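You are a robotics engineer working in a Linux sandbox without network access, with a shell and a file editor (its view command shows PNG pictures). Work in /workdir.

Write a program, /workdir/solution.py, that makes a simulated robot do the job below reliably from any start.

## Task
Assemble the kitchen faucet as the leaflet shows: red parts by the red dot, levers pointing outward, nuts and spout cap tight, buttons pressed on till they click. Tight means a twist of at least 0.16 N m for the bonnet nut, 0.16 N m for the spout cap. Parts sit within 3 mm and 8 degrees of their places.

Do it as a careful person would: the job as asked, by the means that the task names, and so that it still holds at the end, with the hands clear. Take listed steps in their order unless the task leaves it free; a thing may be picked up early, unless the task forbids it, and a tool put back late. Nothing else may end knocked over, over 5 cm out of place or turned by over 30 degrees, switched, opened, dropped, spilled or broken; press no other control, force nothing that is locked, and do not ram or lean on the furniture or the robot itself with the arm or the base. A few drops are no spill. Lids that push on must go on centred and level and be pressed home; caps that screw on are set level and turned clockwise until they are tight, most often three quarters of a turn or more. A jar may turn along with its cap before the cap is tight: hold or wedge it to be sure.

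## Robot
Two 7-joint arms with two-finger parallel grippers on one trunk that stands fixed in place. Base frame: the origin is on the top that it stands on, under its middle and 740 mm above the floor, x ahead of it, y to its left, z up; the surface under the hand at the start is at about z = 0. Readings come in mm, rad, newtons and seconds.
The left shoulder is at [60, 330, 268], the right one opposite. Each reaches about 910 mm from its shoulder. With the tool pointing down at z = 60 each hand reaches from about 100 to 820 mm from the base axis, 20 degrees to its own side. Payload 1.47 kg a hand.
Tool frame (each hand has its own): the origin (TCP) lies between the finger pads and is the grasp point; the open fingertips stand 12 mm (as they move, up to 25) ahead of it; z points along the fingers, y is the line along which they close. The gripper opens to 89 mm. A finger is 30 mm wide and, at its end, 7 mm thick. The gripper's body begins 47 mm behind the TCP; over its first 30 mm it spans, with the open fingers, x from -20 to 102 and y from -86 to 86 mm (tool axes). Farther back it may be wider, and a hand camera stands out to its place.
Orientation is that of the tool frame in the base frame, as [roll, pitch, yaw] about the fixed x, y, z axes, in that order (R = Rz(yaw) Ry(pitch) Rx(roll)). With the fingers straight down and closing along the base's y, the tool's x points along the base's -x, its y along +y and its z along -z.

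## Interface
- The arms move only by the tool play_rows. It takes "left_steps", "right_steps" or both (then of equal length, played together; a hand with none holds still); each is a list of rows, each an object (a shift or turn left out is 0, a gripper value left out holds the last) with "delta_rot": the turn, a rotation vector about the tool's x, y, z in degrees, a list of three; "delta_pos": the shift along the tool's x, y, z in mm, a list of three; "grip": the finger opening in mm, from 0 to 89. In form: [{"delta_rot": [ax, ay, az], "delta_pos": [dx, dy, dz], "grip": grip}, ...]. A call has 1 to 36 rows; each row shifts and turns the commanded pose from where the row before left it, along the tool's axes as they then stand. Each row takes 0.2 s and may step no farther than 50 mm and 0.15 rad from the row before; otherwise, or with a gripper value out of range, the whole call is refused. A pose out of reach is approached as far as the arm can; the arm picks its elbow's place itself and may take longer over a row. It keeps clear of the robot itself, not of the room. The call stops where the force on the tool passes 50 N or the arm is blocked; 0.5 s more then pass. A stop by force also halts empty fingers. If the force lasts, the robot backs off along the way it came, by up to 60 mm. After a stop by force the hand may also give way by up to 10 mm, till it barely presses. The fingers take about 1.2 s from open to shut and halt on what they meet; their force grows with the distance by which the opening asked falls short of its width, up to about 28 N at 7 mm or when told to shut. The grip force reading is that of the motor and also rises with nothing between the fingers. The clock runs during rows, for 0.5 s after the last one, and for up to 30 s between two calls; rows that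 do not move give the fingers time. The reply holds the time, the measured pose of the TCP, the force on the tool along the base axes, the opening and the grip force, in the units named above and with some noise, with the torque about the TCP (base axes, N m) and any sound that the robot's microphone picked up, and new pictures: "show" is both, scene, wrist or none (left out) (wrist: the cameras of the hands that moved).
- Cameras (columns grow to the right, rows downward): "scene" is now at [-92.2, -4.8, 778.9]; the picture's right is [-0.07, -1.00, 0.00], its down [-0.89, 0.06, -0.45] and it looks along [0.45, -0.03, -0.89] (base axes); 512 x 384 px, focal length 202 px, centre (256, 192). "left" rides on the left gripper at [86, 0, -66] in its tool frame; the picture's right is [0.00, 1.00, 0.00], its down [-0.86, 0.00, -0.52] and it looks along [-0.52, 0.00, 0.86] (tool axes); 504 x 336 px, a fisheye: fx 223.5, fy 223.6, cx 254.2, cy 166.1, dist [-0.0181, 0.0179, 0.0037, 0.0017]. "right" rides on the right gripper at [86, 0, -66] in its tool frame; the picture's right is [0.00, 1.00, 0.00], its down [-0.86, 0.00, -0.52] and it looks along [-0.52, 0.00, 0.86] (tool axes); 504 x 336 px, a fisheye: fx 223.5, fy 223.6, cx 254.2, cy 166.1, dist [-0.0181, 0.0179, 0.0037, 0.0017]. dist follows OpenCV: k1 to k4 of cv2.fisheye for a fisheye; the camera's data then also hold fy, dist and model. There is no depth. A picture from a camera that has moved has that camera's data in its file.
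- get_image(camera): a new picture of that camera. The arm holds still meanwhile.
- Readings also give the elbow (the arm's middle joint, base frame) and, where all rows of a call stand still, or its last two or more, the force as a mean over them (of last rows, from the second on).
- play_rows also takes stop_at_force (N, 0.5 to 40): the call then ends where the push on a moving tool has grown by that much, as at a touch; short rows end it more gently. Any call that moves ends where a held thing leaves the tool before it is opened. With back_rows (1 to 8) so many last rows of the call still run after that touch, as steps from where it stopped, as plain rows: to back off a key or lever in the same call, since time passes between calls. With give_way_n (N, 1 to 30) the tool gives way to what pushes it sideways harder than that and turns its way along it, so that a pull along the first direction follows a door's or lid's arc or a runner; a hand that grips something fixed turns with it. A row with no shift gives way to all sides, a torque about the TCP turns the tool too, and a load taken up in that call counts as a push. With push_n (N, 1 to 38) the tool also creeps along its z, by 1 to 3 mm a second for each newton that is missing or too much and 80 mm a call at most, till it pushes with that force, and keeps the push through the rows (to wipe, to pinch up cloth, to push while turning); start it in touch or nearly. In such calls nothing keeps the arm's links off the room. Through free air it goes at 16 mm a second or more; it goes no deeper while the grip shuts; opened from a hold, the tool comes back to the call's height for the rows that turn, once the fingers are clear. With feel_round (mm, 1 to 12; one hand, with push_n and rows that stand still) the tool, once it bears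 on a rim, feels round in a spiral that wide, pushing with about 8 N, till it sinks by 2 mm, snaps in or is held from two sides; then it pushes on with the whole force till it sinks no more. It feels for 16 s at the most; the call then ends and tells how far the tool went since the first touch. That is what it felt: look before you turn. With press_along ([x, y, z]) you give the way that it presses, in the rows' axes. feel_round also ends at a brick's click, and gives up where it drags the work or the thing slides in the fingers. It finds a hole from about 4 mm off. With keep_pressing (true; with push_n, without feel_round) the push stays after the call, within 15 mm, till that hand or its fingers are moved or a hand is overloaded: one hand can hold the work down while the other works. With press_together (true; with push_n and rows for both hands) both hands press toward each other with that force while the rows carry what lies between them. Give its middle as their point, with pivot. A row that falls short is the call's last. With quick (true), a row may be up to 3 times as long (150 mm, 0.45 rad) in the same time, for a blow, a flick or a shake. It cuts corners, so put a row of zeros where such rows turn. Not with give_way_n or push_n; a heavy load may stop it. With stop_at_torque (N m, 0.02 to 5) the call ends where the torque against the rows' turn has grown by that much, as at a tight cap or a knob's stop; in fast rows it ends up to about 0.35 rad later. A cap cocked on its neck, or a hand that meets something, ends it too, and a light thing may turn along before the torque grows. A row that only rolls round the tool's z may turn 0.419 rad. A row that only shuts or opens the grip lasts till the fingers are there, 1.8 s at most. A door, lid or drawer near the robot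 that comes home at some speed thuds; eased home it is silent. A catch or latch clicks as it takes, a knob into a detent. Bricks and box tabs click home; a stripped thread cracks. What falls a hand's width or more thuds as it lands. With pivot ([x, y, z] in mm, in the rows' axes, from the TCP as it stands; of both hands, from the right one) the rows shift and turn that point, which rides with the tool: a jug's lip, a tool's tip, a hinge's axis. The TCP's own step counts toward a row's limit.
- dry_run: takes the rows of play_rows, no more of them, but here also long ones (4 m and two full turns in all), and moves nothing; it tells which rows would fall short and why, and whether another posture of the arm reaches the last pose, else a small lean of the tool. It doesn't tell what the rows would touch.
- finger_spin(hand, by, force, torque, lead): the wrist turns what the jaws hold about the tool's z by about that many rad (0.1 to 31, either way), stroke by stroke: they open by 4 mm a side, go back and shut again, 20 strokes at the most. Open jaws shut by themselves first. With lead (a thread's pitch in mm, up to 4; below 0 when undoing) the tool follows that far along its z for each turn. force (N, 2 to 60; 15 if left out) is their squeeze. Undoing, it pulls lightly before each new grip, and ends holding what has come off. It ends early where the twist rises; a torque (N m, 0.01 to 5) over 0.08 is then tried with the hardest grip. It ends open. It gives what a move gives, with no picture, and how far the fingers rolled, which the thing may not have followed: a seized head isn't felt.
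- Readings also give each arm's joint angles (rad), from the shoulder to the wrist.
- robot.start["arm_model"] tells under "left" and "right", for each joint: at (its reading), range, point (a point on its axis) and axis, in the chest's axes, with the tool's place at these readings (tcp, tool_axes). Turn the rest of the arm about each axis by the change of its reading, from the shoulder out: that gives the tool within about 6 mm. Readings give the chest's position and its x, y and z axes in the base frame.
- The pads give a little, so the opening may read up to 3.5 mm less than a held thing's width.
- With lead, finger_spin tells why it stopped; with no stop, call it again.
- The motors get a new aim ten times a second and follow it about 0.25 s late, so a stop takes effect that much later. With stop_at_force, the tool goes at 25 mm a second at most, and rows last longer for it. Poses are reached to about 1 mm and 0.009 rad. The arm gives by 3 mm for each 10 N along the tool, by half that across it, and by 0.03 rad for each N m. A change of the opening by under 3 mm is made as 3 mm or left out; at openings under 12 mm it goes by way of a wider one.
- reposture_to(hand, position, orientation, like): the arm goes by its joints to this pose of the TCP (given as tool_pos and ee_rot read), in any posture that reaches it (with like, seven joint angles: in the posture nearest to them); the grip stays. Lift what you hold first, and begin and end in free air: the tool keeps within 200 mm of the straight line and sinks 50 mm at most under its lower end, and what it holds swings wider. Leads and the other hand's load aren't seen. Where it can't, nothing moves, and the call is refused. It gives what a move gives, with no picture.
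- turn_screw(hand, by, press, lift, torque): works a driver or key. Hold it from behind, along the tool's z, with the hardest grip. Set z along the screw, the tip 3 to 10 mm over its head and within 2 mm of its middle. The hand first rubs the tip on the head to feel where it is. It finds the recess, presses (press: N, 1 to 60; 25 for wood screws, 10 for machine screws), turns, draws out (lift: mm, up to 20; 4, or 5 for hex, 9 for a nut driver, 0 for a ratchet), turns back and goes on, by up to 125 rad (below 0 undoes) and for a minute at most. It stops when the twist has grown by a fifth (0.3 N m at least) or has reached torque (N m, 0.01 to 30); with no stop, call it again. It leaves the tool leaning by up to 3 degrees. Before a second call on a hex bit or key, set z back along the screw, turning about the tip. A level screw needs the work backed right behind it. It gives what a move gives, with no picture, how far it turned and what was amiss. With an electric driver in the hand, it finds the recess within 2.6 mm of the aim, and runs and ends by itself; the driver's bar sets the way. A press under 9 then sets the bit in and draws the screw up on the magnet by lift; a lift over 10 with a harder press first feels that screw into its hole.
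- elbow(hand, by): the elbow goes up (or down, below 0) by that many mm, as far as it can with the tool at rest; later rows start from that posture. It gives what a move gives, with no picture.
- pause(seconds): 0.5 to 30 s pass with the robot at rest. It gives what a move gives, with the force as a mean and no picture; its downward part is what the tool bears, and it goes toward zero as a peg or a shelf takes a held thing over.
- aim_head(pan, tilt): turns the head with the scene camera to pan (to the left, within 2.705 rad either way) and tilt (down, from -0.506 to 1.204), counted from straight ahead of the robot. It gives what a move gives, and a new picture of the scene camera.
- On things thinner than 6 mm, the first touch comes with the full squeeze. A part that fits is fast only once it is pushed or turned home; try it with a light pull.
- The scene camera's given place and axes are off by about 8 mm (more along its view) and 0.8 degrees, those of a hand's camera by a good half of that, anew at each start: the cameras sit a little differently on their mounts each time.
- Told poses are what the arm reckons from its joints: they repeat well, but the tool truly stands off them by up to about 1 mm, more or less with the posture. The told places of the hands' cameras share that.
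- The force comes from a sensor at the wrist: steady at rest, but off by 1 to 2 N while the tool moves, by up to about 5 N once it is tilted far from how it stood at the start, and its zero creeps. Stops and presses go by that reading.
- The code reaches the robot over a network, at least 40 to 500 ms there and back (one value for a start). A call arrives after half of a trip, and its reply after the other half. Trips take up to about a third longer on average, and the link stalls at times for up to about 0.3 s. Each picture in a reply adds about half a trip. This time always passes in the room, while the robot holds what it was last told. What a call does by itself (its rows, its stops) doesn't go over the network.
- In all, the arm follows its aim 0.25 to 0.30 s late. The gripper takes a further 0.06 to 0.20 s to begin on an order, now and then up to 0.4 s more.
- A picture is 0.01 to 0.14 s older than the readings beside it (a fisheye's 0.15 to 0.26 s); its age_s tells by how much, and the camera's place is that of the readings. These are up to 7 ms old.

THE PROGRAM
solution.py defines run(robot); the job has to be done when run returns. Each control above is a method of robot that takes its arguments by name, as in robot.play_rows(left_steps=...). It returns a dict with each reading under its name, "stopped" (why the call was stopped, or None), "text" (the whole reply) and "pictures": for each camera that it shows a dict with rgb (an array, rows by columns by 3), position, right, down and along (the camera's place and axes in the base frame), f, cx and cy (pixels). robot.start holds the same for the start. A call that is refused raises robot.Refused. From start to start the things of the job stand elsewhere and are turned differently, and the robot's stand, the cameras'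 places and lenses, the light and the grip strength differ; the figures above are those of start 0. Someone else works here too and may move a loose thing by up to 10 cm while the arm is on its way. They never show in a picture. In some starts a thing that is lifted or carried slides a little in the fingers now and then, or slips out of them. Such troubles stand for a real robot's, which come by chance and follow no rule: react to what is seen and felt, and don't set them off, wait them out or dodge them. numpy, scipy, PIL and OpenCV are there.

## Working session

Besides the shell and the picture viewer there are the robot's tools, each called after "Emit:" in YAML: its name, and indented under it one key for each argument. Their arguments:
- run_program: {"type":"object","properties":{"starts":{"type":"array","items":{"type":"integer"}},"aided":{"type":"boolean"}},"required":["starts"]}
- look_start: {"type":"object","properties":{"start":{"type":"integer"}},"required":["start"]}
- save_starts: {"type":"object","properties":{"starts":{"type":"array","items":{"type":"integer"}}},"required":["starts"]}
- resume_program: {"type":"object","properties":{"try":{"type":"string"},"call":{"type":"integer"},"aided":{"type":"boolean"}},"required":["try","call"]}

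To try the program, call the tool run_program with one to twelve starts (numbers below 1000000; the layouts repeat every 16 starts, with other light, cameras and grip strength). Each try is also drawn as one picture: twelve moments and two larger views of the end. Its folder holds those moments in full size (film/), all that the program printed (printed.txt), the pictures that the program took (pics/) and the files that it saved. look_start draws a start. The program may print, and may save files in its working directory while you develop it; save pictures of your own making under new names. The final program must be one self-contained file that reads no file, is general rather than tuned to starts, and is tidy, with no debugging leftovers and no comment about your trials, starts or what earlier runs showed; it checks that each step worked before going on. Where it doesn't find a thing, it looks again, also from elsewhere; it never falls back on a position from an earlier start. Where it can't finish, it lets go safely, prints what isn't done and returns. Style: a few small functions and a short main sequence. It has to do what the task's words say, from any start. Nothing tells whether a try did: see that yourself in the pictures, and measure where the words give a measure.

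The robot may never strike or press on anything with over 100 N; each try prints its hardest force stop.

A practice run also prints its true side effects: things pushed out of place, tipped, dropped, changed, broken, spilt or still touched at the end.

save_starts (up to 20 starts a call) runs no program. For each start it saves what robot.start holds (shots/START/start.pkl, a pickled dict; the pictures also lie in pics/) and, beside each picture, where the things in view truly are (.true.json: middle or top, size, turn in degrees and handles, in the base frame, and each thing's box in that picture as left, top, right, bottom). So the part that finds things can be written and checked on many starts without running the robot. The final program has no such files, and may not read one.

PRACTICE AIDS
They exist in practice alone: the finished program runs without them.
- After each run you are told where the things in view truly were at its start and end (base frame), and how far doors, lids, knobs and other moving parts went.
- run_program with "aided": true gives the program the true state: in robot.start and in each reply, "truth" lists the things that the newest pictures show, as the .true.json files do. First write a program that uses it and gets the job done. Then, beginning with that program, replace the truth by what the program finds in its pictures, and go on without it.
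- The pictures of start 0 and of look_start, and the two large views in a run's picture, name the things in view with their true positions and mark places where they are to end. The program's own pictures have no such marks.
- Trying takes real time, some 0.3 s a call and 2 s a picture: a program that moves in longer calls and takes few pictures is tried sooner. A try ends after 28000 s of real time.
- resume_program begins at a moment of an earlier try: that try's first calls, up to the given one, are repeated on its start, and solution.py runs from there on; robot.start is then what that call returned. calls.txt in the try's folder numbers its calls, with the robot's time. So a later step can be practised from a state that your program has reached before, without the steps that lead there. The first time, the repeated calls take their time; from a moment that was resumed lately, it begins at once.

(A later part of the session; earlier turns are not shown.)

```bash
cd /workdir/dev; cat p5_arm.py
```

```text
# ---------------------------------------------------------------- the arms

DOWN = turn(y=180)


class Trouble(Exception):
    """A step did not go as it should."""


class Hopeless(Trouble):
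    """A trouble that trying again will not mend."""


def line(a, b, step=40.0):
    """Poses on the straight way from a to b."""
    move = untwist(inv(a) @ b)
    count = int(max(norm(move[:3]) / step, norm(move[3:]) / min(step / 2, 8))) + 1
    return [a @ twist(move * (i + 1) / count) for i in range(count)]


class Arm:
    """One arm with its hand and camera; load is the part in its fingers, and held that part's pose in the tool frame."""

    def __init__(self, robot, side):
        self.robot, self.side, self.outward = robot, side, 1 if side == 'left' else -1
        self.base = shift(60, 330 * self.outward)
        self.mount, self.bias = np.eye(4), np.zeros(3)
        self.load, self.held, self.held_gap, self.shut, self.snapped = None, None, 0.0, False, False
        self.read(robot.start)

    def read(self, reply):
        """Takes in a reply. The camera's data tell the pose more exactly than the tool's reading does."""
        self.reply, self.gap = reply, reply[self.side + '_finger_gap']
        self.joints = np.degrees(reply[self.side + '_joint angles'])
        place = np.array(reply[self.side + '_tool_pos'])
        if self.side in reply['pictures']:
            self.view = View(reply['pictures'][self.side], self.mount, self.gap)
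            self.bias = self.view.tool[:3, 3] - place
        self.pose = shift(*place + self.bias)
        self.pose[:3, :3] = Rotation.from_euler('xyz', reply[self.side + '_ee_rot']).as_matrix()

    def call(self, name, **options):
        """Calls the robot; tells whether nothing stopped the arm."""
        self.read(getattr(self.robot, name)(**options))
        self.snapped |= 'heard: snap' in self.reply['text']
        if self.load:
            self.load.pose = self.pose @ self.held
            if self.gap < max(self.held_gap / 2, self.held_gap - 7):
                part, self.load = self.load, None
                raise Trouble(f'the {part.kind.name} has slipped out')
        return not self.reply['stopped']

    def rows(self, poses, **more):
        moves = [untwist(inv(a) @ b).tolist() for a, b in zip([self.pose] + poses, poses)]
        return [dict(delta_pos=move[:3], delta_rot=move[3:], **more) for move in moves]

    def play(self, poses, grip=None, **options):
        """Goes through the poses; tells whether nothing stopped the arm."""
        rows = self.rows(poses) if grip is None else self.rows(poses, grip=float(grip))
        return all((i == 0 or self.miss(poses[i - 1]) < 10)
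                   and self.call('play_rows', **{self.side + '_steps': rows[i:i + 36]}, **options) for i in range(0, len(rows), 36))

    def reaches(self, poses):
        rows = self.rows(poses[::-(len(poses) // 36 + 1)][::-1])
        return 'every row is in reach' in self.robot.dry_run(**{self.side + '_steps': rows})['text']

    def move(self, goal, step=40.0, **options):
        return self.play(line(self.pose, goal, step), **options)

    def grip(self, opening):
        self.play([self.pose], grip=np.clip(opening, 0, 89))

    def squeeze(self, width):
        """Grips with the full force, but not so far that empty fingers would stretch into the table."""
        self.shut = True
        self.grip(width - 14)

    def release(self):
        self.load = None
        if self.shut:
            self.grip(self.gap + 14.5)
        self.shut = False

    def reposture(self, goal):
        """Goes to the goal by the joints, and ends with the elbow up and the wrist in the middle of its range."""
        orientation = Rotation.from_matrix(goal[:3, :3]).as_euler('xyz')
        self.call('reposture_to', hand=self.side, position=goal[:3, 3].tolist(), orientation=orientation.tolist(),
                  like=[0, -0.4, 0, 2, 0, 1.5, 0])

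    def look(self):
        self.play([self.pose], show='wrist')
        return self.view

    def miss(self, goal):
        return norm(goal[:3, 3] - self.pose[:3, 3])

    def boxes(self, opening):
        """Boxes in the tool frame that enclose the hand and its load."""
        if not self.load:
            return hand_boxes(opening)
        points = apply(self.held, self.load.shape.points)
        return np.concatenate([hand_boxes(opening), [(points.min(0), points.max(0))]])

    def polar(self, T):
        """A tool pose about the shoulder: bearing, radius, height, lean (two numbers) and the wrist's roll."""
        place = T[:3, 3] - self.base[:3, 3]
        R = turn(z=-heading(place)) @ T
        lean = unit(np.cross([0, 0, -1], R[:3, 2])) * lean_of(-R[:3, 2])
        roll = heading((turn(*-lean) @ R @ DOWN)[:, 0]) % 360
        return np.array([heading(place), norm(place[:2]), place[2], lean[0], lean[1], roll])

    def unpolar(self, bearing, radius, height, lean_x, lean_y, roll):
        return self.base @ turn(z=bearing) @ shift(radius, 0, height) @ turn(lean_x, lean_y) @ turn(z=roll) @ DOWN

    def over(self, point, height, roll=180, radii=(0, np.inf)):
        """The tool pointing down over a point, or as near to that as the range of radii allows."""
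        bearing, radius = self.polar(shift(*point))[:2]
        return self.unpolar(bearing, np.clip(radius, *radii), height, 0, 0, roll)

    def arc(self, a, b, step=40.0):
        """Poses from a, near the present pose, to b: round the shoulder, and within the wrist's range."""
        a, b = self.polar(a), self.polar(b)
        a[5] += 360 * round((180 + self.outward * self.joints[6] - a[5]) / 360)
        d = b - a
        length = norm([np.radians(d[0]) * max(a[1], b[1]), d[1], d[2]])
        angle = abs(d[0] + d[5]) + norm(d[3:5]) + np.radians(max(norm(a[3:5]), norm(b[3:5]))) * abs(d[0])
        count = int(max(length / step, angle / min(step / 2, 8))) + 1
        return [self.unpolar(*a + d * (i + 1) / count) for i in range(count)]

    def strain(self, T):
        """How awkward a tool pose is for this arm: 0 at best, infinite if it is surely out of reach."""
        _, _, _, lean_x, lean_y, roll = self.polar(T)
        wrist = place_of(T, [0, 0, -230]) - self.base[:3, 3]
        radius, lean = norm(wrist[:2]), np.hypot(lean_x, lean_y)
        apart = norm(wrist[:2] + [0, 2 * self.base[1, 3]])
        if abs(roll - 180) > 145 or not 215 < radius < 690 or lean > 62 or abs(heading(wrist)) > 115 or apart < 215:
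            return np.inf
        return (max(0, 260 - radius) / 8 + max(0, radius - 520) / 30 + ((roll - 180) / 90) ** 2 + lean / 10
                + max(0, -self.outward * heading(wrist) - 60) / 10 + max(0, 320 - apart) / 10)


# ---------------------------------------------------------------- room for the hand


@lru_cache(100)
def hand_boxes(gap):
    """Boxes (lowest corner, highest corner) that enclose the hand, in the tool frame."""
    y, tip = gap / 2, fingertip(gap)
    finger = [((-15.5, y, tip - 8), (15.5, y + 7.5, tip)), ((-17, y, tip - 45), (17, y + 13, tip - 8)),
              ((-18, y, -36), (18, y + 30, -19)), ((-20, y, -85), (20, 56 + 0.36 * gap, -32))]
    body = [((-22, -52, -75), (22, 52, -47)), ((-37, -52, -165), (37, 52, -70)), ((-48, -48, -300), (48, 48, -160)),
            ((72, -15, -102), (111, 15, -64)), ((30, -10, -130), (90, 10, -85)), ((-57, -16, -124), (-30, 16, -78))]
    return np.array(finger + [((a[0], -b[1], a[2]), (b[0], -a[1], b[2])) for a, b in finger] + body)


def hover(tool, gap):
    """The pose behind a grasp from which the hand looks at a part and goes in."""
    return tool @ shift(z=-max(45, 70 - place_of(tool, [0, 0, fingertip(gap)])[2]))


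def lowest(T, boxes):
    """The height of the lowest corner of the boxes, with the tool at T."""
    return (boxes * T[2, :3]).min(1).sum(1).min() + T[2, 3]


def clearance(T, boxes, points, most=30):
    """The distance from the boxes, with the tool at T, to the nearest point, if that is less than most."""
    local, (low, high) = np.float32(inv(T)[:3, :3] @ points.T + inv(T)[:3, 3:]), np.float32(boxes).swapaxes(0, 1)[..., None]
    local = local.compress(((local > low.min(0) - most) & (local < high.max(0) + most)).all(0), 1)
    gaps = np.maximum(np.maximum(low - local, local - high), 0)
    return np.sqrt(np.einsum('bxn,bxn->bn', gaps, gaps).min(initial=most ** 2))


def overlap(T, boxes, points, room):
    """How far the tool at T has to rise, so that the boxes have that much room there and all the way up."""
    corners = apply(T, np.array([list(product(*box.T)) for box in boxes + [[-room], [room]]]))
    up, rise = T[2, :3] + 1e-6, 0.0
    for (low, high), least, most in zip(boxes, corners.min(1), corners.max(1)):
        x, y, z = points.T
        local = apply(inv(T), points[(x > least[0]) & (x < most[0]) & (y > least[1]) & (y < most[1]) & (z > least[2])])
        a, b = (local - low + room) / up, (local - high - room) / up
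        enter, leave = np.minimum(a, b).max(1), np.maximum(a, b).min(1)
        rise = leave[enter < leave].max(initial=rise)
    return rise


def outlet(T, boxes, points):
    """The nearest pose back along the tool's axis from which the hand can rise freely; None if there is none."""
    room = min(clearance(T, boxes, points), 10) - 2
    for pose in (T @ shift(z=-back) for back in range(0, 200, 10)):
        if clearance(pose, boxes, points) < room:
            break
        if room <= 0 or not overlap(pose, boxes, points, 0.6 * room):
            return pose
    return None


def route(arm, goal, boxes, points):
    """A way to the goal that keeps off the points, and with a load stays low; None if there is none."""
    a, b = (outlet(T, boxes, points) for T in (arm.pose, goal))
    if a is None or b is None:
        return None
    across = [a] + arm.arc(a, b, 13)
    if arm.load:
        across = [shift(z=min(a[2, 3], b[2, 3]) - T[2, 3]) @ T for T in across]
    over, under = np.transpose([(overlap(T, boxes, points, 14), lowest(T, boxes)) for T in across])
    for floor in 42 if arm.load else 65, 130, 210, 300:
        raised = [shift(z=rise) @ T for rise, T in zip(maximum_filter1d(np.maximum(over, floor - under), 7), across)]
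        stops = [arm.pose, a, *raised[:-1:3], raised[-1], b, goal]
        way = [T for leg in zip(stops, stops[1:]) for T in line(*leg)]
        if max(T[2, 3] for T in way) < 480 and arm.reaches(way):
            return way
    return None
```

```bash
cd /workdir/dev; cat p6_bench.py
```

```text
# ---------------------------------------------------------------- the bench: what stands where

LOOKOUTS = (330, -55), (480, -30), (300, -5), (440, 5), (480, 35), (320, 35), (350, 62)
TABLE = (-20, -720), (720, 720)
FLOORS = 0, 13, 46.4, 62.3


@lru_cache(30)
def tree_of(shape):
    return cKDTree(shape.points)


class Thing:
    """Something on the table, with the views that it was found in."""

    def __init__(self, shape, pose, kind=None, views=()):
        self.shape, self.pose, self.kind, self.views = shape, pose, kind, list(views)

    @property
    def middle(self):
        return place_of(self.pose, self.shape.middle)

    @property
    def points(self):
        return apply(self.pose, self.shape.points)

    @property
    def faces(self):
        return apply(self.pose, self.shape.faces)

    def distances(self, points):
        """How far each point is from this thing, up to 10 mm."""
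        return tree_of(self.shape).query(apply(inv(self.pose), points), distance_upper_bound=10)[0]

    @property
    def odds(self):
        """A thing that stands upright is a little more likely than one that does not."""
        return 1.07 if lean_of(self.pose[:3, 2]) < 5 else 1


class Bench:
    """The arms and all that is known about the table.

    todo: the steps still to be done.
    unsure: the parts that have been handled since they were last seen.
    hints: faint sightings of parts that are missing.
    bare: the first survey's views with the parts painted out, except for the kinds that were then unseen.
    tried, failures: the grasps that have been tried in the present step, and where they have left the parts.
    """

    def __init__(self, robot):
        self.robot, self.arms = robot, (Arm(robot, 'right'), Arm(robot, 'left'))
        self.trunk, self.faucet, self.red_side = Thing(TRUNK, np.eye(4)), None, 0
        self.fixtures, self.parts, self.fitted, self.views, self.surveys = [], [], {}, [], 0
        self.todo, self.unsure, self.hints, self.tried, self.failures = list(STEPS), [], [], [], []
        self.bare, self.unseen = [], []

    def things(self, *but):
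        return [t for t in (self.trunk, self.faucet, *self.fixtures, *self.parts) if t and t not in but]

    def points(self, *but):
        return np.concatenate([t.points for t in self.things(*but)])

    def faces(self, near, *but):
        """The triangles of the things that may hide what lies at a point."""
        return [t.faces for t in self.things(*but) if norm(t.points[:, :2] - near[:2], axis=1).min() < 150]

    def seat(self, kind, side=0):
        """Where a part belongs, in the faucet's frame."""
        side *= self.red_side
        return shift(0, side * SOCKET_Y, kind.seated) @ turn(z={SPOUT: 180, LEVER: 90 * side}.get(kind, 0))

    def add(self, step, pose):
        """Makes a fitted part, at that pose in the faucet's frame, a piece of the faucet."""
        self.fitted[step], self.faucet.shape = pose, FAUCET
        for (kind, _), T in self.fitted.items():
            self.faucet.shape = self.faucet.shape.joined(kind.shape, T)

    def missing(self):
        """A kind for each part that is still needed and has not been found."""
        kinds = [kind for kind, _ in self.todo]
        for part in self.parts:
            kinds.remove(part.kind)
        return kinds

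    def travel(self, arm, goal, opening=None):
        """Takes the hand to the goal with the other arm out of the way; tells whether it got there."""
        def plan():
            return route(arm, goal, arm.boxes(max(arm.gap, opening or 0)), self.points())

        way = self.clear_way_for(arm) and (plan() or self.unwind(arm) and plan())
        if way and not arm.play(way, grip=opening) and arm.reply['stopped']:
            raise Trouble(f'the {arm.side} arm has been held up: {arm.reply["stopped"]}')
        return bool(way) and arm.miss(goal) < 15

    def retreat(self, arm, bearing, height):
        """Takes the hand up to a place high above everything, as far as its posture allows."""
        goal = arm.unpolar(bearing, 370, height, 0, 0, 180)
        if arm.miss(goal) > 30:
            up = shift(z=np.clip(height - arm.pose[2, 3], 0, 150)) @ arm.pose
            arm.play(route(arm, goal, arm.boxes(arm.gap), self.points()) or line(arm.pose, up) + arm.arc(up, goal))
        return goal

    def unwind(self, arm):
        """Gives an arm a fresh posture if its joints have wound themselves up; tells whether they had."""
        wound = max(abs(arm.joints[[2, 4]])) > 35
        if wound:
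            arm.reposture(self.retreat(arm, 0, 380))
        return wound

    def clear_way_for(self, arm):
        return self.park(self.arms[arm is self.arms[0]])

    def park(self, arm):
        """Takes the hand off to its own side; tells whether it is there."""
        return arm.miss(self.retreat(arm, 85 * arm.outward, 340)) < 150

    def overlook(self, arm, bearing, radius, height, yaw=0):
        """Takes a picture straight down from a place given about the shoulder; tells whether the hand got there."""
        eye = arm.base @ turn(z=bearing) @ shift(radius, 0, height) @ turn(z=180 + yaw)
        there = self.travel(arm, eye @ turn(y=20) @ DOWN @ shift(*-MOUNT[:3, 3]), opening=89)
        if there:
            self.views.append(arm.look())
        return there

    def survey(self):
        """Pictures of the whole table, from other places each time."""
        self.views, aside = [], (0, -1, 1)[self.surveys % 3]
        self.surveys += 1
        for arm, (radius, bearing) in product(self.arms, LOOKOUTS):
            self.overlook(arm, -arm.outward * (bearing + 12 * aside), radius, 350, 35 * aside)

    def peek(self, arm, point, height, roll):
        """Takes a picture with the hand over a point; tells whether it could get there."""
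        T = arm.over(point, height, roll, (240, 650))
        there = arm.strain(T) < np.inf and clearance(T, hand_boxes(89), self.points()) > 20 and self.travel(arm, T, 89)
        if there:
            self.views.append(arm.look())
        return there

    def look_around(self, point):
        """Pictures of one place from close by: from above and from three sides."""
        self.views, spot = [], shift(*point)
        arms = sorted(self.arms, key=lambda arm: abs(arm.polar(spot)[1] - 400))
        any(self.overlook(arm, arm.polar(spot)[0], np.clip(arm.polar(spot)[1], 260, 560), 290) for arm in arms)
        for roll in 70, 180, 290:
            any(self.peek(arm, point, height, roll) for arm in arms for height in (130, 175, 220))

    def rate(self, thing):
        """The merit and the tint of a thing in its views."""
        others = self.faces(thing.middle, thing)
        return np.array([judge(thing.shape, thing.pose, thing.views, others) for judge in (merit, tint)])

    def evidence(self, thing):
        """How much in its views speaks for a thing."""
        points = marks(thing.shape, thing.pose, thing.views, self.faces(thing.middle, thing))
        return (points - 0.25).sum() * thing.odds / max(len(thing.views), 3)

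    def matched(self, thing):
        """The pose near its present one in which a thing fits its views best; if it lies, also turned by quarters."""
        shape, T, middle, views = thing.shape, thing.pose, thing.middle, thing.views
        others = self.faces(middle, thing)
        if thing.kind is SPOUT:
            return refine(shape, T, views, [3, 3, 3, 6, 6, 4], others=others)
        if T[2, 3] < 1 and lean_of(T[:3, 2]) < 1:
            return refine(shape, T, views, [3, 3, 0, 0, 0, 3], others=others)
        poses = [shift(*middle) @ turn(z=yaw) @ shift(*-middle) @ T for yaw in range(0, 360, 90 if abs(T[2, 2]) < 0.9 else 360)]
        poses = [seek(shape, T, views, [2, 2, 1.5, 4, 4, 6], others=others) for T in poses]
        return max(poses, key=lambda T: (marks(shape, T, views, others) - 0.25).sum())

    def taken(self, thing):
        """Tells whether a part's place is that of one that is known already."""
        return thing.kind and any(norm(thing.middle - part.middle) < 15 for part in self.parts)

    def possible(self, thing, seat):
        """Tells whether a thing could lie so: in its seat, or resting on something and in nothing else's place."""
        T, points = thing.pose, thing.points[::5]
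        foot, others = points[:, 2].min(), self.things(*self.fixtures)
        if seat is not None and norm(T[:2, 3] - seat[:2, 3]) < 4 and foot > seat[2, 3] - 1:
            return True
        borne = foot < 5 or min(t.distances(points[points[:, 2] < foot + 5]).min() for t in self.things()) < 7
        inside = np.min([t.distances(points[points[:, 2] > foot + 5]) for t in others], 0) < 4
        return borne and inside.mean() < 0.2 and not self.taken(thing)

    def sightings(self, shape, peaks, least, tries, kind=None, seat=None, backdrop=()):
        """The things of that shape that the views bear out at some of the peaks and the backdrop does not, the best first."""
        checked = []
        for _, T in sorted(peaks, key=lambda peak: -peak[0]):
            thing = Thing(shape, T, kind)
            middle = thing.middle
            if sum(norm(middle[:2] - t.middle[:2]) < 20 for t in checked) < 6 and self.possible(thing, seat):
                thing.views = nearest_views(self.views, middle, 5)
                if tint(shape, T, thing.views[:3]) > 0.6 * least[1] and not self.shows_in(backdrop, thing):
                    thing.pose = self.matched(thing)
                    checked.append(thing)
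            if len(checked) == tries:
                break
        found = (t for t in checked if all(self.rate(t) > least) and not self.taken(t) and not self.shows_in(backdrop, t))
        return sorted(found, key=self.evidence, reverse=True)

    def shows_in(self, views, thing):
        """Tells whether other views bear a thing out nearly as well as its own."""
        views, others = nearest_views(views, thing.middle, 5), self.faces(thing.middle, thing)
        there = merit(thing.shape, thing.pose, views, others)
        return there > 0.15 and there > 0.5 * merit(thing.shape, thing.pose, thing.views, others)

    def find_faucet(self):
        """Finds the faucet, and by it how the cameras truly sit on the hands."""
        for _, T in Overhead(self.views, *TABLE).peaks(FAUCET, [turn(z=yaw) for yaw in range(-90, 90, 3)], 1):
            T = calibrate(self.views, T)
            if merit(FAUCET, T, nearest_views(self.views, T[:3, 3], 5)) > 0.45:
                self.faucet = Thing(FAUCET, T)
                return
        raise Trouble('the faucet is not to be seen')

    def study_faucet(self):
        """Looks at the faucet closely with each hand: to calibrate the cameras finely, and to find the red dot."""
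        for arm, (roll, y) in product(self.arms[::-1], ((60, 50), (140, -50), (220, 50), (300, -50))):
            self.peek(arm, place_of(self.faucet.pose, [0, y, 0]), 175, roll)
        pose = calibrate(self.views, self.faucet.pose)

        def redness(guess):
            dot = place_of(pose @ turn(z=guess[0]), np.multiply(DOT, [1, guess[1], 1]))
            rgb = np.array([sample(v.rgb, v.project(np.eye(4), dot[None]))[0] for v in nearest_views(self.views, dot, 5)])
            return np.median(rgb[:, 0] / (rgb[:, 1] + 10))

        yaw, self.red_side = max(product((0, 180), (1, -1)), key=redness)
        self.faucet.pose = pose @ turn(z=yaw)

    def find_fixtures(self):
        self.fixtures = []
        overhead = Overhead(self.views, *TABLE, blind=[self.faucet.faces, self.trunk.faces])
        for shape in LEAFLET, RACK, STAND:
            peaks = overhead.peaks(shape, [turn(z=yaw) for yaw in range(-44, 45, 2)])
            self.fixtures += self.sightings(shape, peaks, (0.4, 0.3), tries=5)[:1]

    def find_parts(self, wanted):
        """Brings the list of parts up to date with a survey; if the wanted kind is not upright, looks for it from close by."""
        for part in list(self.parts):
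            part.views = nearest_views(self.views, part.middle, 5)
            if self.rate(part)[0] < 0.75 * part.kind.least[0]:
                self.parts.remove(part)
        overhead = Overhead(self.views, *TABLE, blind=[t.faces for t in self.things(*self.parts) if t.shape not in (RACK, STAND)])
        for kind in sorted(self.missing(), key=lambda kind: (kind in CARTRIDGES.values(), kind is CAP, -kind.least[0])):
            rests = kind.rests(kind.upright, (0, 10) if kind is SPOUT else (0,))
            peaks = [peak for turns in rests for peak in overhead.peaks(kind.shape, turns)]
            self.parts += self.sightings(kind.shape, peaks, kind.least, 6 + 2 * len(rests), kind)[:1]
        if wanted in self.missing():
            any(map(self.search_near, self.leads(wanted)))

    def backdrop(self, kind):
        """Views of the table without any part of that kind, if there are such."""
        return [] if kind in self.unseen else self.bare

    def search(self, kind, groups, low, high, seat=None, guesses=()):
        """Even faint sightings of a part in a patch of the table, however it lies; each group of views is searched."""
        rests = kind.rests(kind.upright + kind.fallen, FLOORS) + kind.rests([np.eye(4)], np.arange(kind.seated, kind.gate, 10))
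        found = []
        for views in groups:
            overhead = Overhead(views, low, high, blind=[t.faces for t in self.things() if t.shape in (TRUNK, LEAFLET)])
            peaks = [(1, T) for T in guesses] + [peak for turns in rests for peak in overhead.peaks(kind.shape, turns, 15)]
            found += self.sightings(kind.shape, peaks, np.multiply(kind.least, (0.45, 0.8)), 18, kind, seat, self.backdrop(kind))
        return sorted(found, key=self.evidence, reverse=True)

    def leads(self, kind):
        """The likeliest few sightings, far apart, of a part that the survey does not show clearly."""
        leads, known = [], [part.faces for part in self.parts]
        for thing in self.search(kind, [[view.news(self.backdrop(kind)).without(known) for view in self.views]], *TABLE):
            if all(norm(thing.middle - lead.middle) > 90 for lead in leads):
                leads.append(thing)
        return leads[:3]

    def likeliest(self, things):
        """Of things sorted by their evidence, the first one or a rival that comes close and shows more crisply."""
        def crisp(thing):
            return thing.odds * sum(crispness(thing.shape, thing.pose, view, self.faces(thing.middle)) for view in thing.views)

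        return max(things[:1] + [t for t in things[1:6] if self.evidence(t) > 0.88 * self.evidence(things[0])], key=crisp)

    def search_near(self, guess, seat=None):
        """Looks for a part around where it is guessed to be; tells whether it clearly is there."""
        def misleads(thing):
            return sum(norm(thing.middle - place) < 8 for place in self.failures) >= 3 and self.evidence(thing) < 35

        kind, point = guess.kind, guess.middle
        self.look_around(point)
        found = self.search(kind, [self.views[:1], self.views], point[:2] - 160, point[:2] + 160, seat, [guess.pose])
        self.hints += found[:1]
        clear = [thing for thing in found if not misleads(thing)]
        if clear and self.rate(clear[0])[0] > 0.8 * kind.least[0]:
            self.parts.append(self.likeliest(clear))
            return True
        return False

    def locate(self, kind, seat):
        """The loose part of that kind that is nearest to the seat; first looks for whatever has got lost."""
        def of_kind(things):
            return [thing for thing in things if thing.kind is kind]

        self.hints, lost = [], False
        while self.unsure:
            part = self.unsure[-1]
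            self.parts = [other for other in self.parts if other is not part]
            self.failures.append(part.middle)
            lost |= not self.search_near(part, seat if part.kind is kind else None)
            self.unsure.pop()
        for attempt in range(3):
            if lost and not attempt or not of_kind(self.parts):
                self.survey()
                self.find_fixtures()
                self.find_parts(kind)
            if not of_kind(self.parts):
                self.parts += sorted(of_kind(self.hints), key=self.evidence)[-1:]
        if not of_kind(self.parts):
            raise Hopeless(f'no {kind.name} is to be seen')
        return min(of_kind(self.parts), key=lambda part: norm(part.middle - seat[:3, 3]))
```

```bash
cd /workdir/dev; cat p7_take.py
```

```text
# ---------------------------------------------------------------- taking a part

Grasp = namedtuple('Grasp', 'arm handle square grip opening')  # grip: the tool's pose in the part's frame


def seatings(kind, seat):
    """The poses in which a part of that kind sits right."""
    return [seat @ turn(z=yaw) for yaw in range(0, 360, kind.period or 15)]


def repeats(earlier, arm, tool, within=40):
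    """How many of the earlier tool poses, each with its arm, are much like this one."""
    return sum(a is arm and norm(T[:2, 3] - tool[:2, 3]) < within and norm(untwist(inv(T) @ tool)[3:]) < 17 for a, T in earlier)


def effort(bench, part, seat, grasp):
    """What it costs to come at the part from that side, and to go on to the seat or to stand it up."""
    arm, kind, tool = grasp.arm, part.kind, part.pose @ grasp.grip
    cost = arm.strain(tool) + 10 * repeats(bench.tried, arm, tool) + 2 * sum(a is arm for a, _ in bench.tried)
    if grasp.square:
        return cost + min(20, *(arm.strain(T @ grasp.grip) for T in seatings(kind, seat)[::1 if kind.period else 3]))
    lean = lean_of(-(kind.rest @ grasp.grip)[:3, 2])
    rank = 30 if grasp.handle is kind.handles[-1] else min(kind.handles.index(grasp.handle), 3)
    return cost + 25 + rank + lean / 5 + np.clip(lean - 60, 0, 30) / 2


def grips(kind, grasp):
    """The grasp's grip, shifted so that the pads get hold of the handle in various ways; each with a cost."""
    (low, high), width = grasp.handle.band, grasp.handle.width
    x, _, z = apply(inv(grasp.grip) @ grasp.handle.at, np.linspace([0, 0, low], [0, 0, high], 10)).T
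    shifts = product(np.arange(-18, 19, 1.5), [0]) if grasp.square else product(range(-18, 19, 3), range(-6, 9, 2))
    for aside, depth in np.add(list(shifts), [0, z.max()]):
        contact = (high - low) * np.clip(np.minimum(13 - abs(x + aside), depth + 2 - z) / 4, 0, 1).mean()
        grip = grasp.grip @ shift(-aside, 0, depth - fingertip(width))
        if contact >= 3:
            drop = np.clip(1.5 - lowest(kind.rest @ grip, hand_boxes(width)), 0, 10)
            yield abs(aside) / (2 if grasp.square else 6) + max(0, 7 - contact) + drop, grip


def room_for(part, grip, width, points):
    """The room that the fingers have on their way in, and the best opening for it."""
    tool, found = part.pose @ grip, [(0, 0)]
    for opening in width + 9, min(width + 18, 89):
        boxes = hand_boxes(opening) - [[0, 0, 60], [0, 0, 0]]
        if lowest(tool, boxes) < 1 or clearance(grip, boxes, part.shape.points, 1) < 0.2:
            continue
        room = clearance(tool, boxes, points, (opening - width) / 2)
        if room < 1.5:
            break
        found.append((clearance(shift(z=part.kind.holder) @ tool, boxes, points, room), opening))
    return max(found)


def worked_out(bench, part, grasp):
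    """The best grip of that direction for which there is room, as (cost, grasp); the cost is infinite if there is none."""
    width, points, best = grasp.handle.width, bench.points(part), (np.inf, None)
    points = points[norm(points - place_of(part.pose @ grasp.grip, [0, 0, -140]), axis=1) < 240]
    for cost, grip in sorted(grips(part.kind, grasp), key=lambda f: f[0]):
        if cost < best[0] and lowest(part.pose @ grip, hand_boxes(width)) > 1:
            room, opening = room_for(part, grip, width, points)
            cost += 1.5 * max(0, 7 - room)
            if room > 1.5 and cost < best[0] and clearance(grip, hand_boxes(width + 4), part.shape.points, 1) > 0.2:
                best = cost, grasp._replace(grip=grip, opening=opening)
    if best[1]:
        eye = (hover(part.pose @ best[1].grip, width) @ MOUNT)[:3, 3]
        faces = np.concatenate([part.faces[:0], *bench.faces(part.middle, part)])
        return best[0] + 8 * hidden(eye, part.points[::20], faces).mean(), best[1]
    return best


def grasps(bench, part, seat):
    """The ways to take the part, the best first. A square one holds it as it can be fitted."""
    queue = []
    for handle in part.kind.handles:
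        for yaw, lean, arm in product(handle.yaws, range(-180, 180, 10), bench.arms):
            grip = handle.at @ shift(z=np.mean(handle.band)) @ turn(z=yaw) @ turn(y=lean) @ DOWN
            if (part.pose @ grip)[2, 2] < -0.45:
                grasp = Grasp(arm, handle, lean == 0 and handle is part.kind.handles[0], grip, None)
                heappush(queue, (effort(bench, part, seat, grasp), len(queue), grasp))
    while queue and queue[0][0] < np.inf:
        cost, index, grasp = heappop(queue)
        if grasp.opening:
            yield grasp
        else:
            more, grasp = worked_out(bench, part, grasp)
            heappush(queue, (cost + more, index, grasp))


def approach(bench, part, seat):
    """Brings an open hand over the part; returns the grasp that it is set for."""
    refused = []
    for grasp in grasps(bench, part, seat):
        arm, tool = grasp.arm, part.pose @ grasp.grip
        over = hover(tool, grasp.handle.width)
        if len(refused) == 40:
            break
        if not repeats(refused, arm, tool):
            if bench.clear_way_for(arm) and arm.miss(over) > 60:
                bench.unwind(arm)
            if arm.reaches(arm.arc(arm.pose, shift(z=80) @ over) + [over, tool]) and bench.travel(arm, over, grasp.opening):
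                bench.tried.append((arm, tool))
                return grasp
            refused.append((arm, tool))
    raise Trouble(f'no way to take the {part.kind.name}')


def sight(bench, arm, part):
    """Looks at the part from close by, and corrects its pose; tells whether it was about where it was thought to be."""
    kind, T, view, others = part.kind, part.pose, arm.look(), bench.faces(part.middle, part)
    tilted = kind is SPOUT or lean_of(T[:3, 2]) > 10
    if tilted:
        part.views = [view] + part.views[:4]
        T = bench.matched(part)
    T = seek(kind.shape, T, [view], [3, 3, 0, 0, 0, 2 if tilted else 4 * (kind.period in (60, 360))], others=others)
    if kind.period == 180 and not tilted:
        yaws = np.arange(0, 180, 10)
        wave = [merit(kind.shape, T @ turn(z=yaw), [view], others) for yaw in yaws] @ np.exp(4j * np.radians(yaws))
        T = T @ turn(z=np.angle(wave, deg=True) / 4)
    if kind is LEVER and not tilted:
        T = max((T @ turn(z=yaw) for yaw in range(0, 360, 6)), key=lambda T: marks(kind.shape, T, [view], others).sum())
        T = refine(kind.shape, T, [view], [1, 1, 0, 0, 0, 2], others=others)
    if merit(kind.shape, T, [view], others) < 0.55 * kind.least[0] or tint(kind.shape, T, [view], others) < 0.7 * kind.least[1]:
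        raise Trouble(f'the {kind.name} is not where it was')
    change, part.pose = untwist(inv(part.pose) @ T), T
    return norm(change[:3]) < 5 and norm(change[3:]) < 10


def close_on(arm, kind, width, square=True):
    """Shuts the fingers; where they catch a part with flats by its corners, tries again a little further round."""
    start, way = arm.pose, np.sign(arm.polar(arm.pose)[5] - 180)
    arm.squeeze(width)
    for angle in (22, -22, 45) if square and kind.period in (60, 180) else ():
        if width + 1 < arm.gap < width * 1.15 + 4:
            arm.grip(width + 14)
            arm.move(start @ turn(z=way * angle))
            arm.squeeze(width)
    if abs(arm.gap - width + 1) > (2.8 if square else 5):
        raise Trouble(f'the fingers have no proper hold on the {kind.name}')


def take(bench, part, seat):
    """Shuts a hand on the part; returns the grasp."""
    bench.unsure.append(part)
    for _ in range(3):
        grasp = approach(bench, part, seat)
        if sight(bench, grasp.arm, part):
            break
        bench.tried.pop()
    arm, tool = grasp.arm, part.pose @ grasp.grip
    arm.move(hover(tool, grasp.handle.width) @ shift(z=12))
    for _ in range(3):
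        if arm.miss(tool) > 1.5:
            arm.move(tool, 5, stop_at_force=8)
    if arm.miss(tool) > 3:
        raise Trouble(f'the fingers did not get round the {part.kind.name}')
    off = (inv(arm.pose) @ tool)[:3, 3]
    close_on(arm, part.kind, grasp.handle.width, grasp.square)
    bench.parts.remove(part)
    arm.load, arm.held, arm.held_gap = part, shift(off[0], 0, off[2]) @ inv(grasp.grip), arm.gap
    return grasp


def check_hold(arm, view):
    """Corrects the held part's pose in the tool frame by a picture; it may have slid."""
    shape, T, yaw = arm.load.shape, view.tool @ arm.held, 1.5 * (arm.load.kind is LEVER)
    pinch = view.tool @ shift(z=fingertip(arm.gap) - 5)
    steady = refine(shape, T, [view], [0.8, 0.2, 0.2, 0, 0.5, yaw], pinch, reaches=(2.5, 2, 1.5))
    slid = seek(shape, T, [view], [5, 0, 5, 0, 6, yaw], pinch)
    doubt = 0.05 + 0.01 * norm(slid[:3, 3] - steady[:3, 3])
    arm.held = inv(view.tool) @ (slid if merit(shape, slid, [view]) > max(merit(shape, steady, [view]), 0.33) + doubt else steady)


def lift(arm):
    """Raises the part that the hand has shut on, and sees how it is held."""
    up = shift(z=arm.load.kind.holder) @ arm.pose
    way = line(arm.pose, up, 15) + line(up, up @ shift(z=arm.load.kind.holder - 45), 15)
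    arm.play(way if arm.reaches(way) else line(arm.pose, arm.pose @ shift(z=-55), 15))
    view, shape = arm.look(), arm.load.shape
    if arm.load.kind.period == 180:
        arm.held = max((arm.held, arm.held @ turn(z=90)), key=lambda T: merit(shape, view.tool @ T, [view]))
    check_hold(arm, view)


def set_down_poses(arm):
    """Tool poses that stand the held part on the table at the origin, or come near to that; each with a cost."""
    upright = arm.load.kind.rest @ inv(arm.held)
    hinge = unit(np.cross(upright[:3, 2], [0, 0, -1]))
    for tilt in np.arange(0, lean_of(-upright[:3, 2]) + 1, 8):
        tool = resting(arm.load.shape, turn(*hinge * tilt) @ arm.load.kind.rest) @ inv(arm.held)
        drop = max(0, 1.5 - min(lowest(tool, hand_boxes(gap)) for gap in (arm.gap, arm.gap + 14)))
        if drop < 12 and lean_of(-tool[:3, 2]) < 62:
            yield tilt / 2 + drop, shift(z=drop) @ tool


def free_spots(bench, arm):
    """Tool poses that set the held part down clear of the finished faucet, and handy for its seat; the best first."""
    faucet, points, found = bench.faucet.pose, bench.points(), []
    around = cKDTree(np.concatenate([points, apply(faucet @ bench.seat(SPOUT), SPOUT.shape.points)])[:, :2])
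    seat = faucet @ bench.seat(*next(step for step in bench.todo if step[0] is arm.load.kind))
    for radius, bearing in product((280, 350, 420, 490), range(-60, 61, 10)):
        spot = arm.base @ turn(z=bearing) @ shift(radius)
        onward = min(30, *(sum(a.strain(a.over(T[:3, 3], 100)) for T in (spot, seat)) for a in bench.arms))
        for (cost, tool), yaw in product(islice(set_down_poses(arm), 3), range(0, 360, 30)):
            T = spot @ turn(z=yaw) @ tool
            part = apply(T @ arm.held, arm.load.shape.points[::30])[:, :2]
            room, away = around.query(part)[0].min(), abs(part - faucet[:2, 3]).max(0)
            if room > 40 and all(away < (260, 520)):
                found.append((cost + onward + arm.strain(T) + max(0, 90 - room) / 4 + norm(away) / 100 + arm.miss(T) / 150, T))
    boxes = arm.boxes(arm.gap + 14)
    return (T for cost, T in sorted(found, key=lambda f: f[0]) if cost < np.inf and clearance(T, boxes, points) > 25)


def put_down(bench, arm):
    """Lowers the held part onto a free spot, or else where the hand is."""
    refused = []
    for T in free_spots(bench, arm):
        if not repeats(refused, arm, T, 150):
            if len(refused) == 25 or bench.travel(arm, shift(z=40) @ T):
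                break
            refused.append((arm, T))
    hand = min(lowest(arm.pose, hand_boxes(gap)) for gap in (arm.gap, arm.gap + 14))
    arm.move(shift(z=-min(arm.load.points[:, 2].min() + 2, hand - 1.5)) @ arm.pose, 3, stop_at_force=5)


def let_go(bench):
    """Empties the hands, and draws them back from a part that they were at."""
    for arm in bench.arms:
        if arm.load:
            put_down(bench, arm)
        if arm.load or bench.unsure and arm.pose[2, 3] < 200:
            arm.release()
            arm.move(hover(arm.pose, arm.gap), 15)


def obstacle(bench, part, seat):
    """A loose part that has to be moved first, because it hems the part in or the spout would stand over it."""
    def best(thing):
        return next(grasps(bench, thing, seat), None)

    others = sorted((p for p in bench.parts if p is not part), key=lambda p: norm(p.middle - part.middle))
    if not best(part):
        others = [p for p in others if norm(p.middle - part.middle) < 150]
    elif part.kind is SPOUT:
        pose, part.pose = part.pose, seat
        others = [p for p in others if norm(p.middle - part.middle) < 250 and not getattr(best(p), 'square', False)]
        part.pose = pose
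    else:
        return None
    return next(filter(best, others), None)
```

```bash
cd /workdir/dev; cat p8_fit.py; cat mk.sh exper.py resumed.py
```

```text
# ---------------------------------------------------------------- fitting a part

TWISTS = 0.25, 0.25, 0.21, 0.18
PITCH, THREAD = 1.6, 4.3
DROOP, DRAG, PLAY = 4.0, 2.5, 4.0
ATTEMPTS = 16


def sits(part, seat):
    off = inv(seat) @ part.pose
    return (norm(off[:2, 3]) < 3 and -THREAD - 3 < off[2, 3] < 2.5 and lean_of(off[:3, 2]) < 10
            and (part.kind.period != 360 or abs(heading(off[:, 0])) < 10))


def faucet_in(bench, views, others=()):
    """The faucet's pose as these very views show it."""
    return refine(bench.faucet.shape, bench.faucet.pose, views, [1.5, 1.5, 0.7, 0, 0, 0.2], others=others)


def aim(bench, arm, seat):
    """Lines the held part up over its seat by sight; returns the tool's pose at the seat."""
    kind = arm.load.kind
    for _ in range(4):
        view = arm.look()
        check_hold(arm, view)
        goal = faucet_in(bench, [view], [arm.load.faces]) @ seat @ inv(arm.held)
        over = shift(z=kind.clear - kind.seated) @ goal
        error = untwist(inv(arm.pose) @ over)
        if norm(error[:2]) < 0.6 and norm(error[3:]) < 1:
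            break
        arm.move(over)
    return goal


def lower(arm, goal):
    """Lets the part down onto its seat, feeling for the way in where it catches; tells whether it got there."""
    kind = arm.load.kind
    short = 4.5 * (kind is RING)
    gate, end = shift(z=kind.gate - kind.seated + 4) @ goal, shift(z=short or -2.5) @ goal
    if arm.move(gate, 5, stop_at_force=6):
        arm.move(end, 2.5, stop_at_force=6)
    for _ in range(2):
        if arm.pose[2, 3] - goal[2, 3] > short + 2.2:
            arm.play([arm.pose] * 3, push_n=8, feel_round=4)
    return arm.pose[2, 3] - goal[2, 3] <= short + 2.2


def insert(bench, arm, seat):
    """Carries the held part to the faucet and sets it in its seat."""
    kind, points = arm.load.kind, bench.points(bench.faucet)

    def tool(T):
        return bench.faucet.pose @ T @ inv(arm.held)

    def cost(T):
        return arm.strain(tool(T)) + abs(arm.polar(tool(T))[5] - 290) / 5 * (kind in (NUT, CAP))

    for seat in sorted(seatings(kind, seat), key=cost):
        if (cost(seat) < np.inf and clearance(tool(seat), hand_boxes(kind.width + 14), points) > 8
                and bench.travel(arm, shift(z=kind.clear - kind.seated) @ tool(seat))):
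            break
    else:
        raise Trouble(f'no way to bring the {kind.name} to its seat')
    for _ in range(3):
        goal = aim(bench, arm, seat)
        if lower(arm, goal):
            return
        arm.move(shift(z=kind.clear - kind.seated + goal[2, 3] - arm.pose[2, 3]) @ arm.pose, 10)
    raise Trouble(f'the {kind.name} does not go in')


def plumb(arm, axis, height):
    """The tool pointing straight down along a vertical axis, and turned about it as it is now."""
    return shift(*axis[:2], height) @ turn(z=heading(-arm.pose[:3, 0])) @ DOWN


def roll(arm, angle, lead=0.0, **options):
    """Turns the hand about its own axis, clockwise from above, following a thread of that lead."""
    count = int(abs(angle) / 23.5) + 1
    step = shift(z=lead * angle / 360 / count) @ turn(z=angle / count)
    return arm.play([arm.pose @ np.linalg.matrix_power(step, i + 1) for i in range(count)], **options)


def press(arm, top, opening, force):
    """Presses on a part's top with the fingertips; returns how far above that point they came to rest."""
    touch = plumb(arm, top, top[2] + fingertip(opening))
    arm.move(shift(z=9) @ touch)
    arm.grip(opening)
    arm.move(shift(z=-3 - 0.35 * force) @ touch, 1, stop_at_force=force)
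    height = arm.pose[2, 3] - touch[2, 3]
    arm.move(shift(z=9) @ touch)
    return height


def screw(arm, kind, top):
    """Runs the nut or cap down its thread in long strokes, tightens it, and feels that it has come right down."""
    def regrip(angle):
        arm.release()
        roll(arm, angle)
        arm.move(plumb(arm, top, arm.pose[2, 3]))
        close_on(arm, kind, kind.width)

    if norm(arm.pose[:2, 3] - top[:2]) > 2 or lean_of(-arm.pose[:3, 2]) > 2:
        regrip(0)
    left = 990
    while left > 0:
        stroke = min(left, arm.polar(arm.pose)[5] - 45)
        left = left - stroke if roll(arm, stroke, PITCH, stop_at_torque=0.1) else 0
        regrip(-60 * ((315 - arm.polar(arm.pose)[5]) // 60))
    for torque in TWISTS:
        arm.call('finger_spin', hand=arm.side, by=4.0, force=60, torque=torque, lead=PITCH)
        if 'rose to the torque' in (arm.reply['stopped'] or ''):
            break
    else:
        raise Trouble(f'the {kind.name} does not get tight')
    if abs(press(arm, top, 20 * (kind is NUT), 4)) > 2.5:
        raise Trouble(f'the {kind.name} has not come down its thread')


def click(arm, kind, top):
    """Lets the button go and presses it home."""
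    arm.release()
    for force in 30, 40, 40:
        press(arm, top, 0, force)
        if arm.snapped:
            return
    raise Trouble(f'the {kind.name} does not click')


def inspect(bench, arm, kind, seat):
    """Lets go, rises, and makes sure by sight that the part is in its seat; returns its pose on the faucet."""
    arm.release()
    arm.move(shift(z=max(30, kind.clear + 30 - arm.pose[2, 3])) @ arm.pose, 15)
    arm.grip(70)
    views, droop = [arm.look()], DROOP * (kind.period == 360)
    for again in False, True:
        if again:
            bench.look_around(place_of(bench.faucet.pose, seat[:3, 3]))
            views += bench.views
        faucet = faucet_in(bench, views)
        others, spread = [apply(faucet, bench.faucet.shape.faces)], [0.4, 0.4, 0.7, 0, droop / 2, {60: 15, 360: 3}.get(kind.period, 0)]
        T = seek(kind.shape, faucet @ seat @ turn(y=droop), views, spread, faucet @ seat, others)
        if merit(kind.shape, T, views, others) > 0.3:
            return inv(faucet) @ T
    raise Trouble(f'the {kind.name} is not in its seat')


def swivel_spout(bench):
    """Sets the spout a little short of straight, as the cap will drag it on; the fingers close loosely on its nose."""
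    pose = bench.seat(SPOUT) @ turn(z=DRAG) @ turn(y=DROOP)
    tools = [bench.faucet.pose @ shift(*place_of(pose, [150, PLAY, 90])) @ turn(z=DRAG + yaw) @ DOWN for yaw in (0, 180)]
    for arm, tool in sorted(product(bench.arms, tools), key=lambda pair: pair[0].strain(pair[1])):
        if bench.travel(arm, shift(z=40) @ tool, opening=80):
            if arm.move(tool, 5, stop_at_force=8):
                arm.grip(25)
                arm.grip(60)
                bench.add((SPOUT, 0), pose)
            arm.move(shift(z=40) @ tool)
            break
    return True


def fit(bench):
    """One try at the next step; tells whether it is done. A part that cannot be fitted as it is held stays in the hand."""
    kind, seat = bench.todo[0][0], bench.seat(*bench.todo[0])
    place = bench.faucet.pose @ seat
    part = bench.locate(kind, place)
    grasp = take(bench, obstacle(bench, part, place) or part, place)
    arm, ready = grasp.arm, grasp.square and grasp.arm.load is part
    if not (ready and sits(part, place)):
        lift(arm)
        if not ready or lean_of(-arm.held[:3, 2]) > 10:
            return False
        insert(bench, arm, seat)
    seat = shift(z=-THREAD if kind in (NUT, CAP) else -(kind in BUTTONS.values())) @ seat
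    top = np.r_[part.pose[:2, 3], seat[2, 3] + kind.height]
    if kind in (NUT, CAP):
        screw(arm, kind, top)
    if kind in BUTTONS.values():
        click(arm, kind, top)
    bench.add(bench.todo[0], inspect(bench, arm, kind, seat))
    bench.unsure.remove(part)
    return True


# ---------------------------------------------------------------- the job


def explore(bench):
    bench.survey()
    first = list(bench.views)
    bench.find_faucet()
    bench.find_fixtures()
    bench.study_faucet()
    bench.find_parts(SPOUT)
    bench.bare, bench.unseen = [view.without([part.faces for part in bench.parts]) for view in first], bench.missing()
    return True


def withdraw(bench):
    return all([bench.park(arm) for arm in bench.arms])


def persist(bench, action):
    """Tries an action, with empty hands each time, until it works out; tells whether it did."""
    bench.tried, bench.failures, bench.surveys = [], [], 0
    for arm in bench.arms:
        arm.snapped = False
    for _ in range(ATTEMPTS):
        try:
            let_go(bench)
            if action(bench):
                return True
        except Hopeless as trouble:
            print(trouble)
            break
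        except (Trouble, bench.robot.Refused) as trouble:
            print(trouble)
    return False


def assemble(bench):
    while bench.todo and persist(bench, fit):
        kind, _ = bench.todo.pop(0)
        print('fitted:', kind.name)
        if kind is SPOUT:
            persist(bench, swivel_spout)
        if kind is CAP:
            bench.add((SPOUT, 0), bench.seat(SPOUT))  # the cap has drawn the spout level


def run(robot):
    bench = Bench(robot)
    if persist(bench, explore):
        assemble(bench)
    persist(bench, withdraw)
    if bench.todo:
        print('not done:', ', '.join(kind.name for kind, _ in bench.todo))
#!/bin/bash
cd /workdir
python3 - "$1" <<'P'
import glob,sys
s='\n\n\n'.join(open(f).read().strip('\n') for f in sorted(glob.glob('dev/p[1-8]_*.py')))+'\n'
open('solution.py','w').write(s if sys.argv[1]=='final' else s+open('dev/suffix.py').read())
P
python3 -c "exec(open('solution.py').read())" && wc solution.py
def _startno(): return int(_os.getcwd().split('start')[-1])


def _experiment():
    """starts 3000-3999: the harness opens the fingers in mid-carry now and then, to exercise the recovery"""
    if not 3000 <= _startno() < 4000:
        return None
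    rng, done, play = np.random.default_rng(_startno()), set(), Arm.play
    odds = {BELL: 0.6, LEVER: 0.3, SPOUT: 0.3, CAP: 0.5, NUT: 0.3, RING: 0.3, DIVERTER: 0.25}

    def dropping(arm, poses, grip=None, **options):
        f = _sys._getframe(1)
        if arm.load and f.f_code.co_name == 'travel' and len(poses) > 8:
            b = f.f_locals['self']; key = len(b.todo)
            if key not in done:
                done.add(key)
                if rng.random() < odds.get(arm.load.kind, 0.2):
                    poses = poses[:36]; k = int(rng.integers(1, len(poses) - 1)); part, arm.load = arm.load, None
                    rows = arm.rows(poses[:k + 3]); gap = arm.gap
                    for r in rows[k:]: r['grip'] = float(gap + 8)
                    arm.call('play_rows', **{arm.side + '_steps': rows})
                    part.pose = arm.pose @ arm.held
                    arm.look(); log('   FAKE DROP', _say(part.kind, part.pose))
                    arm.grip(gap - 14)
                    raise Trouble(f'FAKE drop of the {part.kind.name}')
        return play(arm, poses, grip, **options)
    Arm.play = dropping
    return None
ok = persist(bench, fit); print('result', ok)
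```

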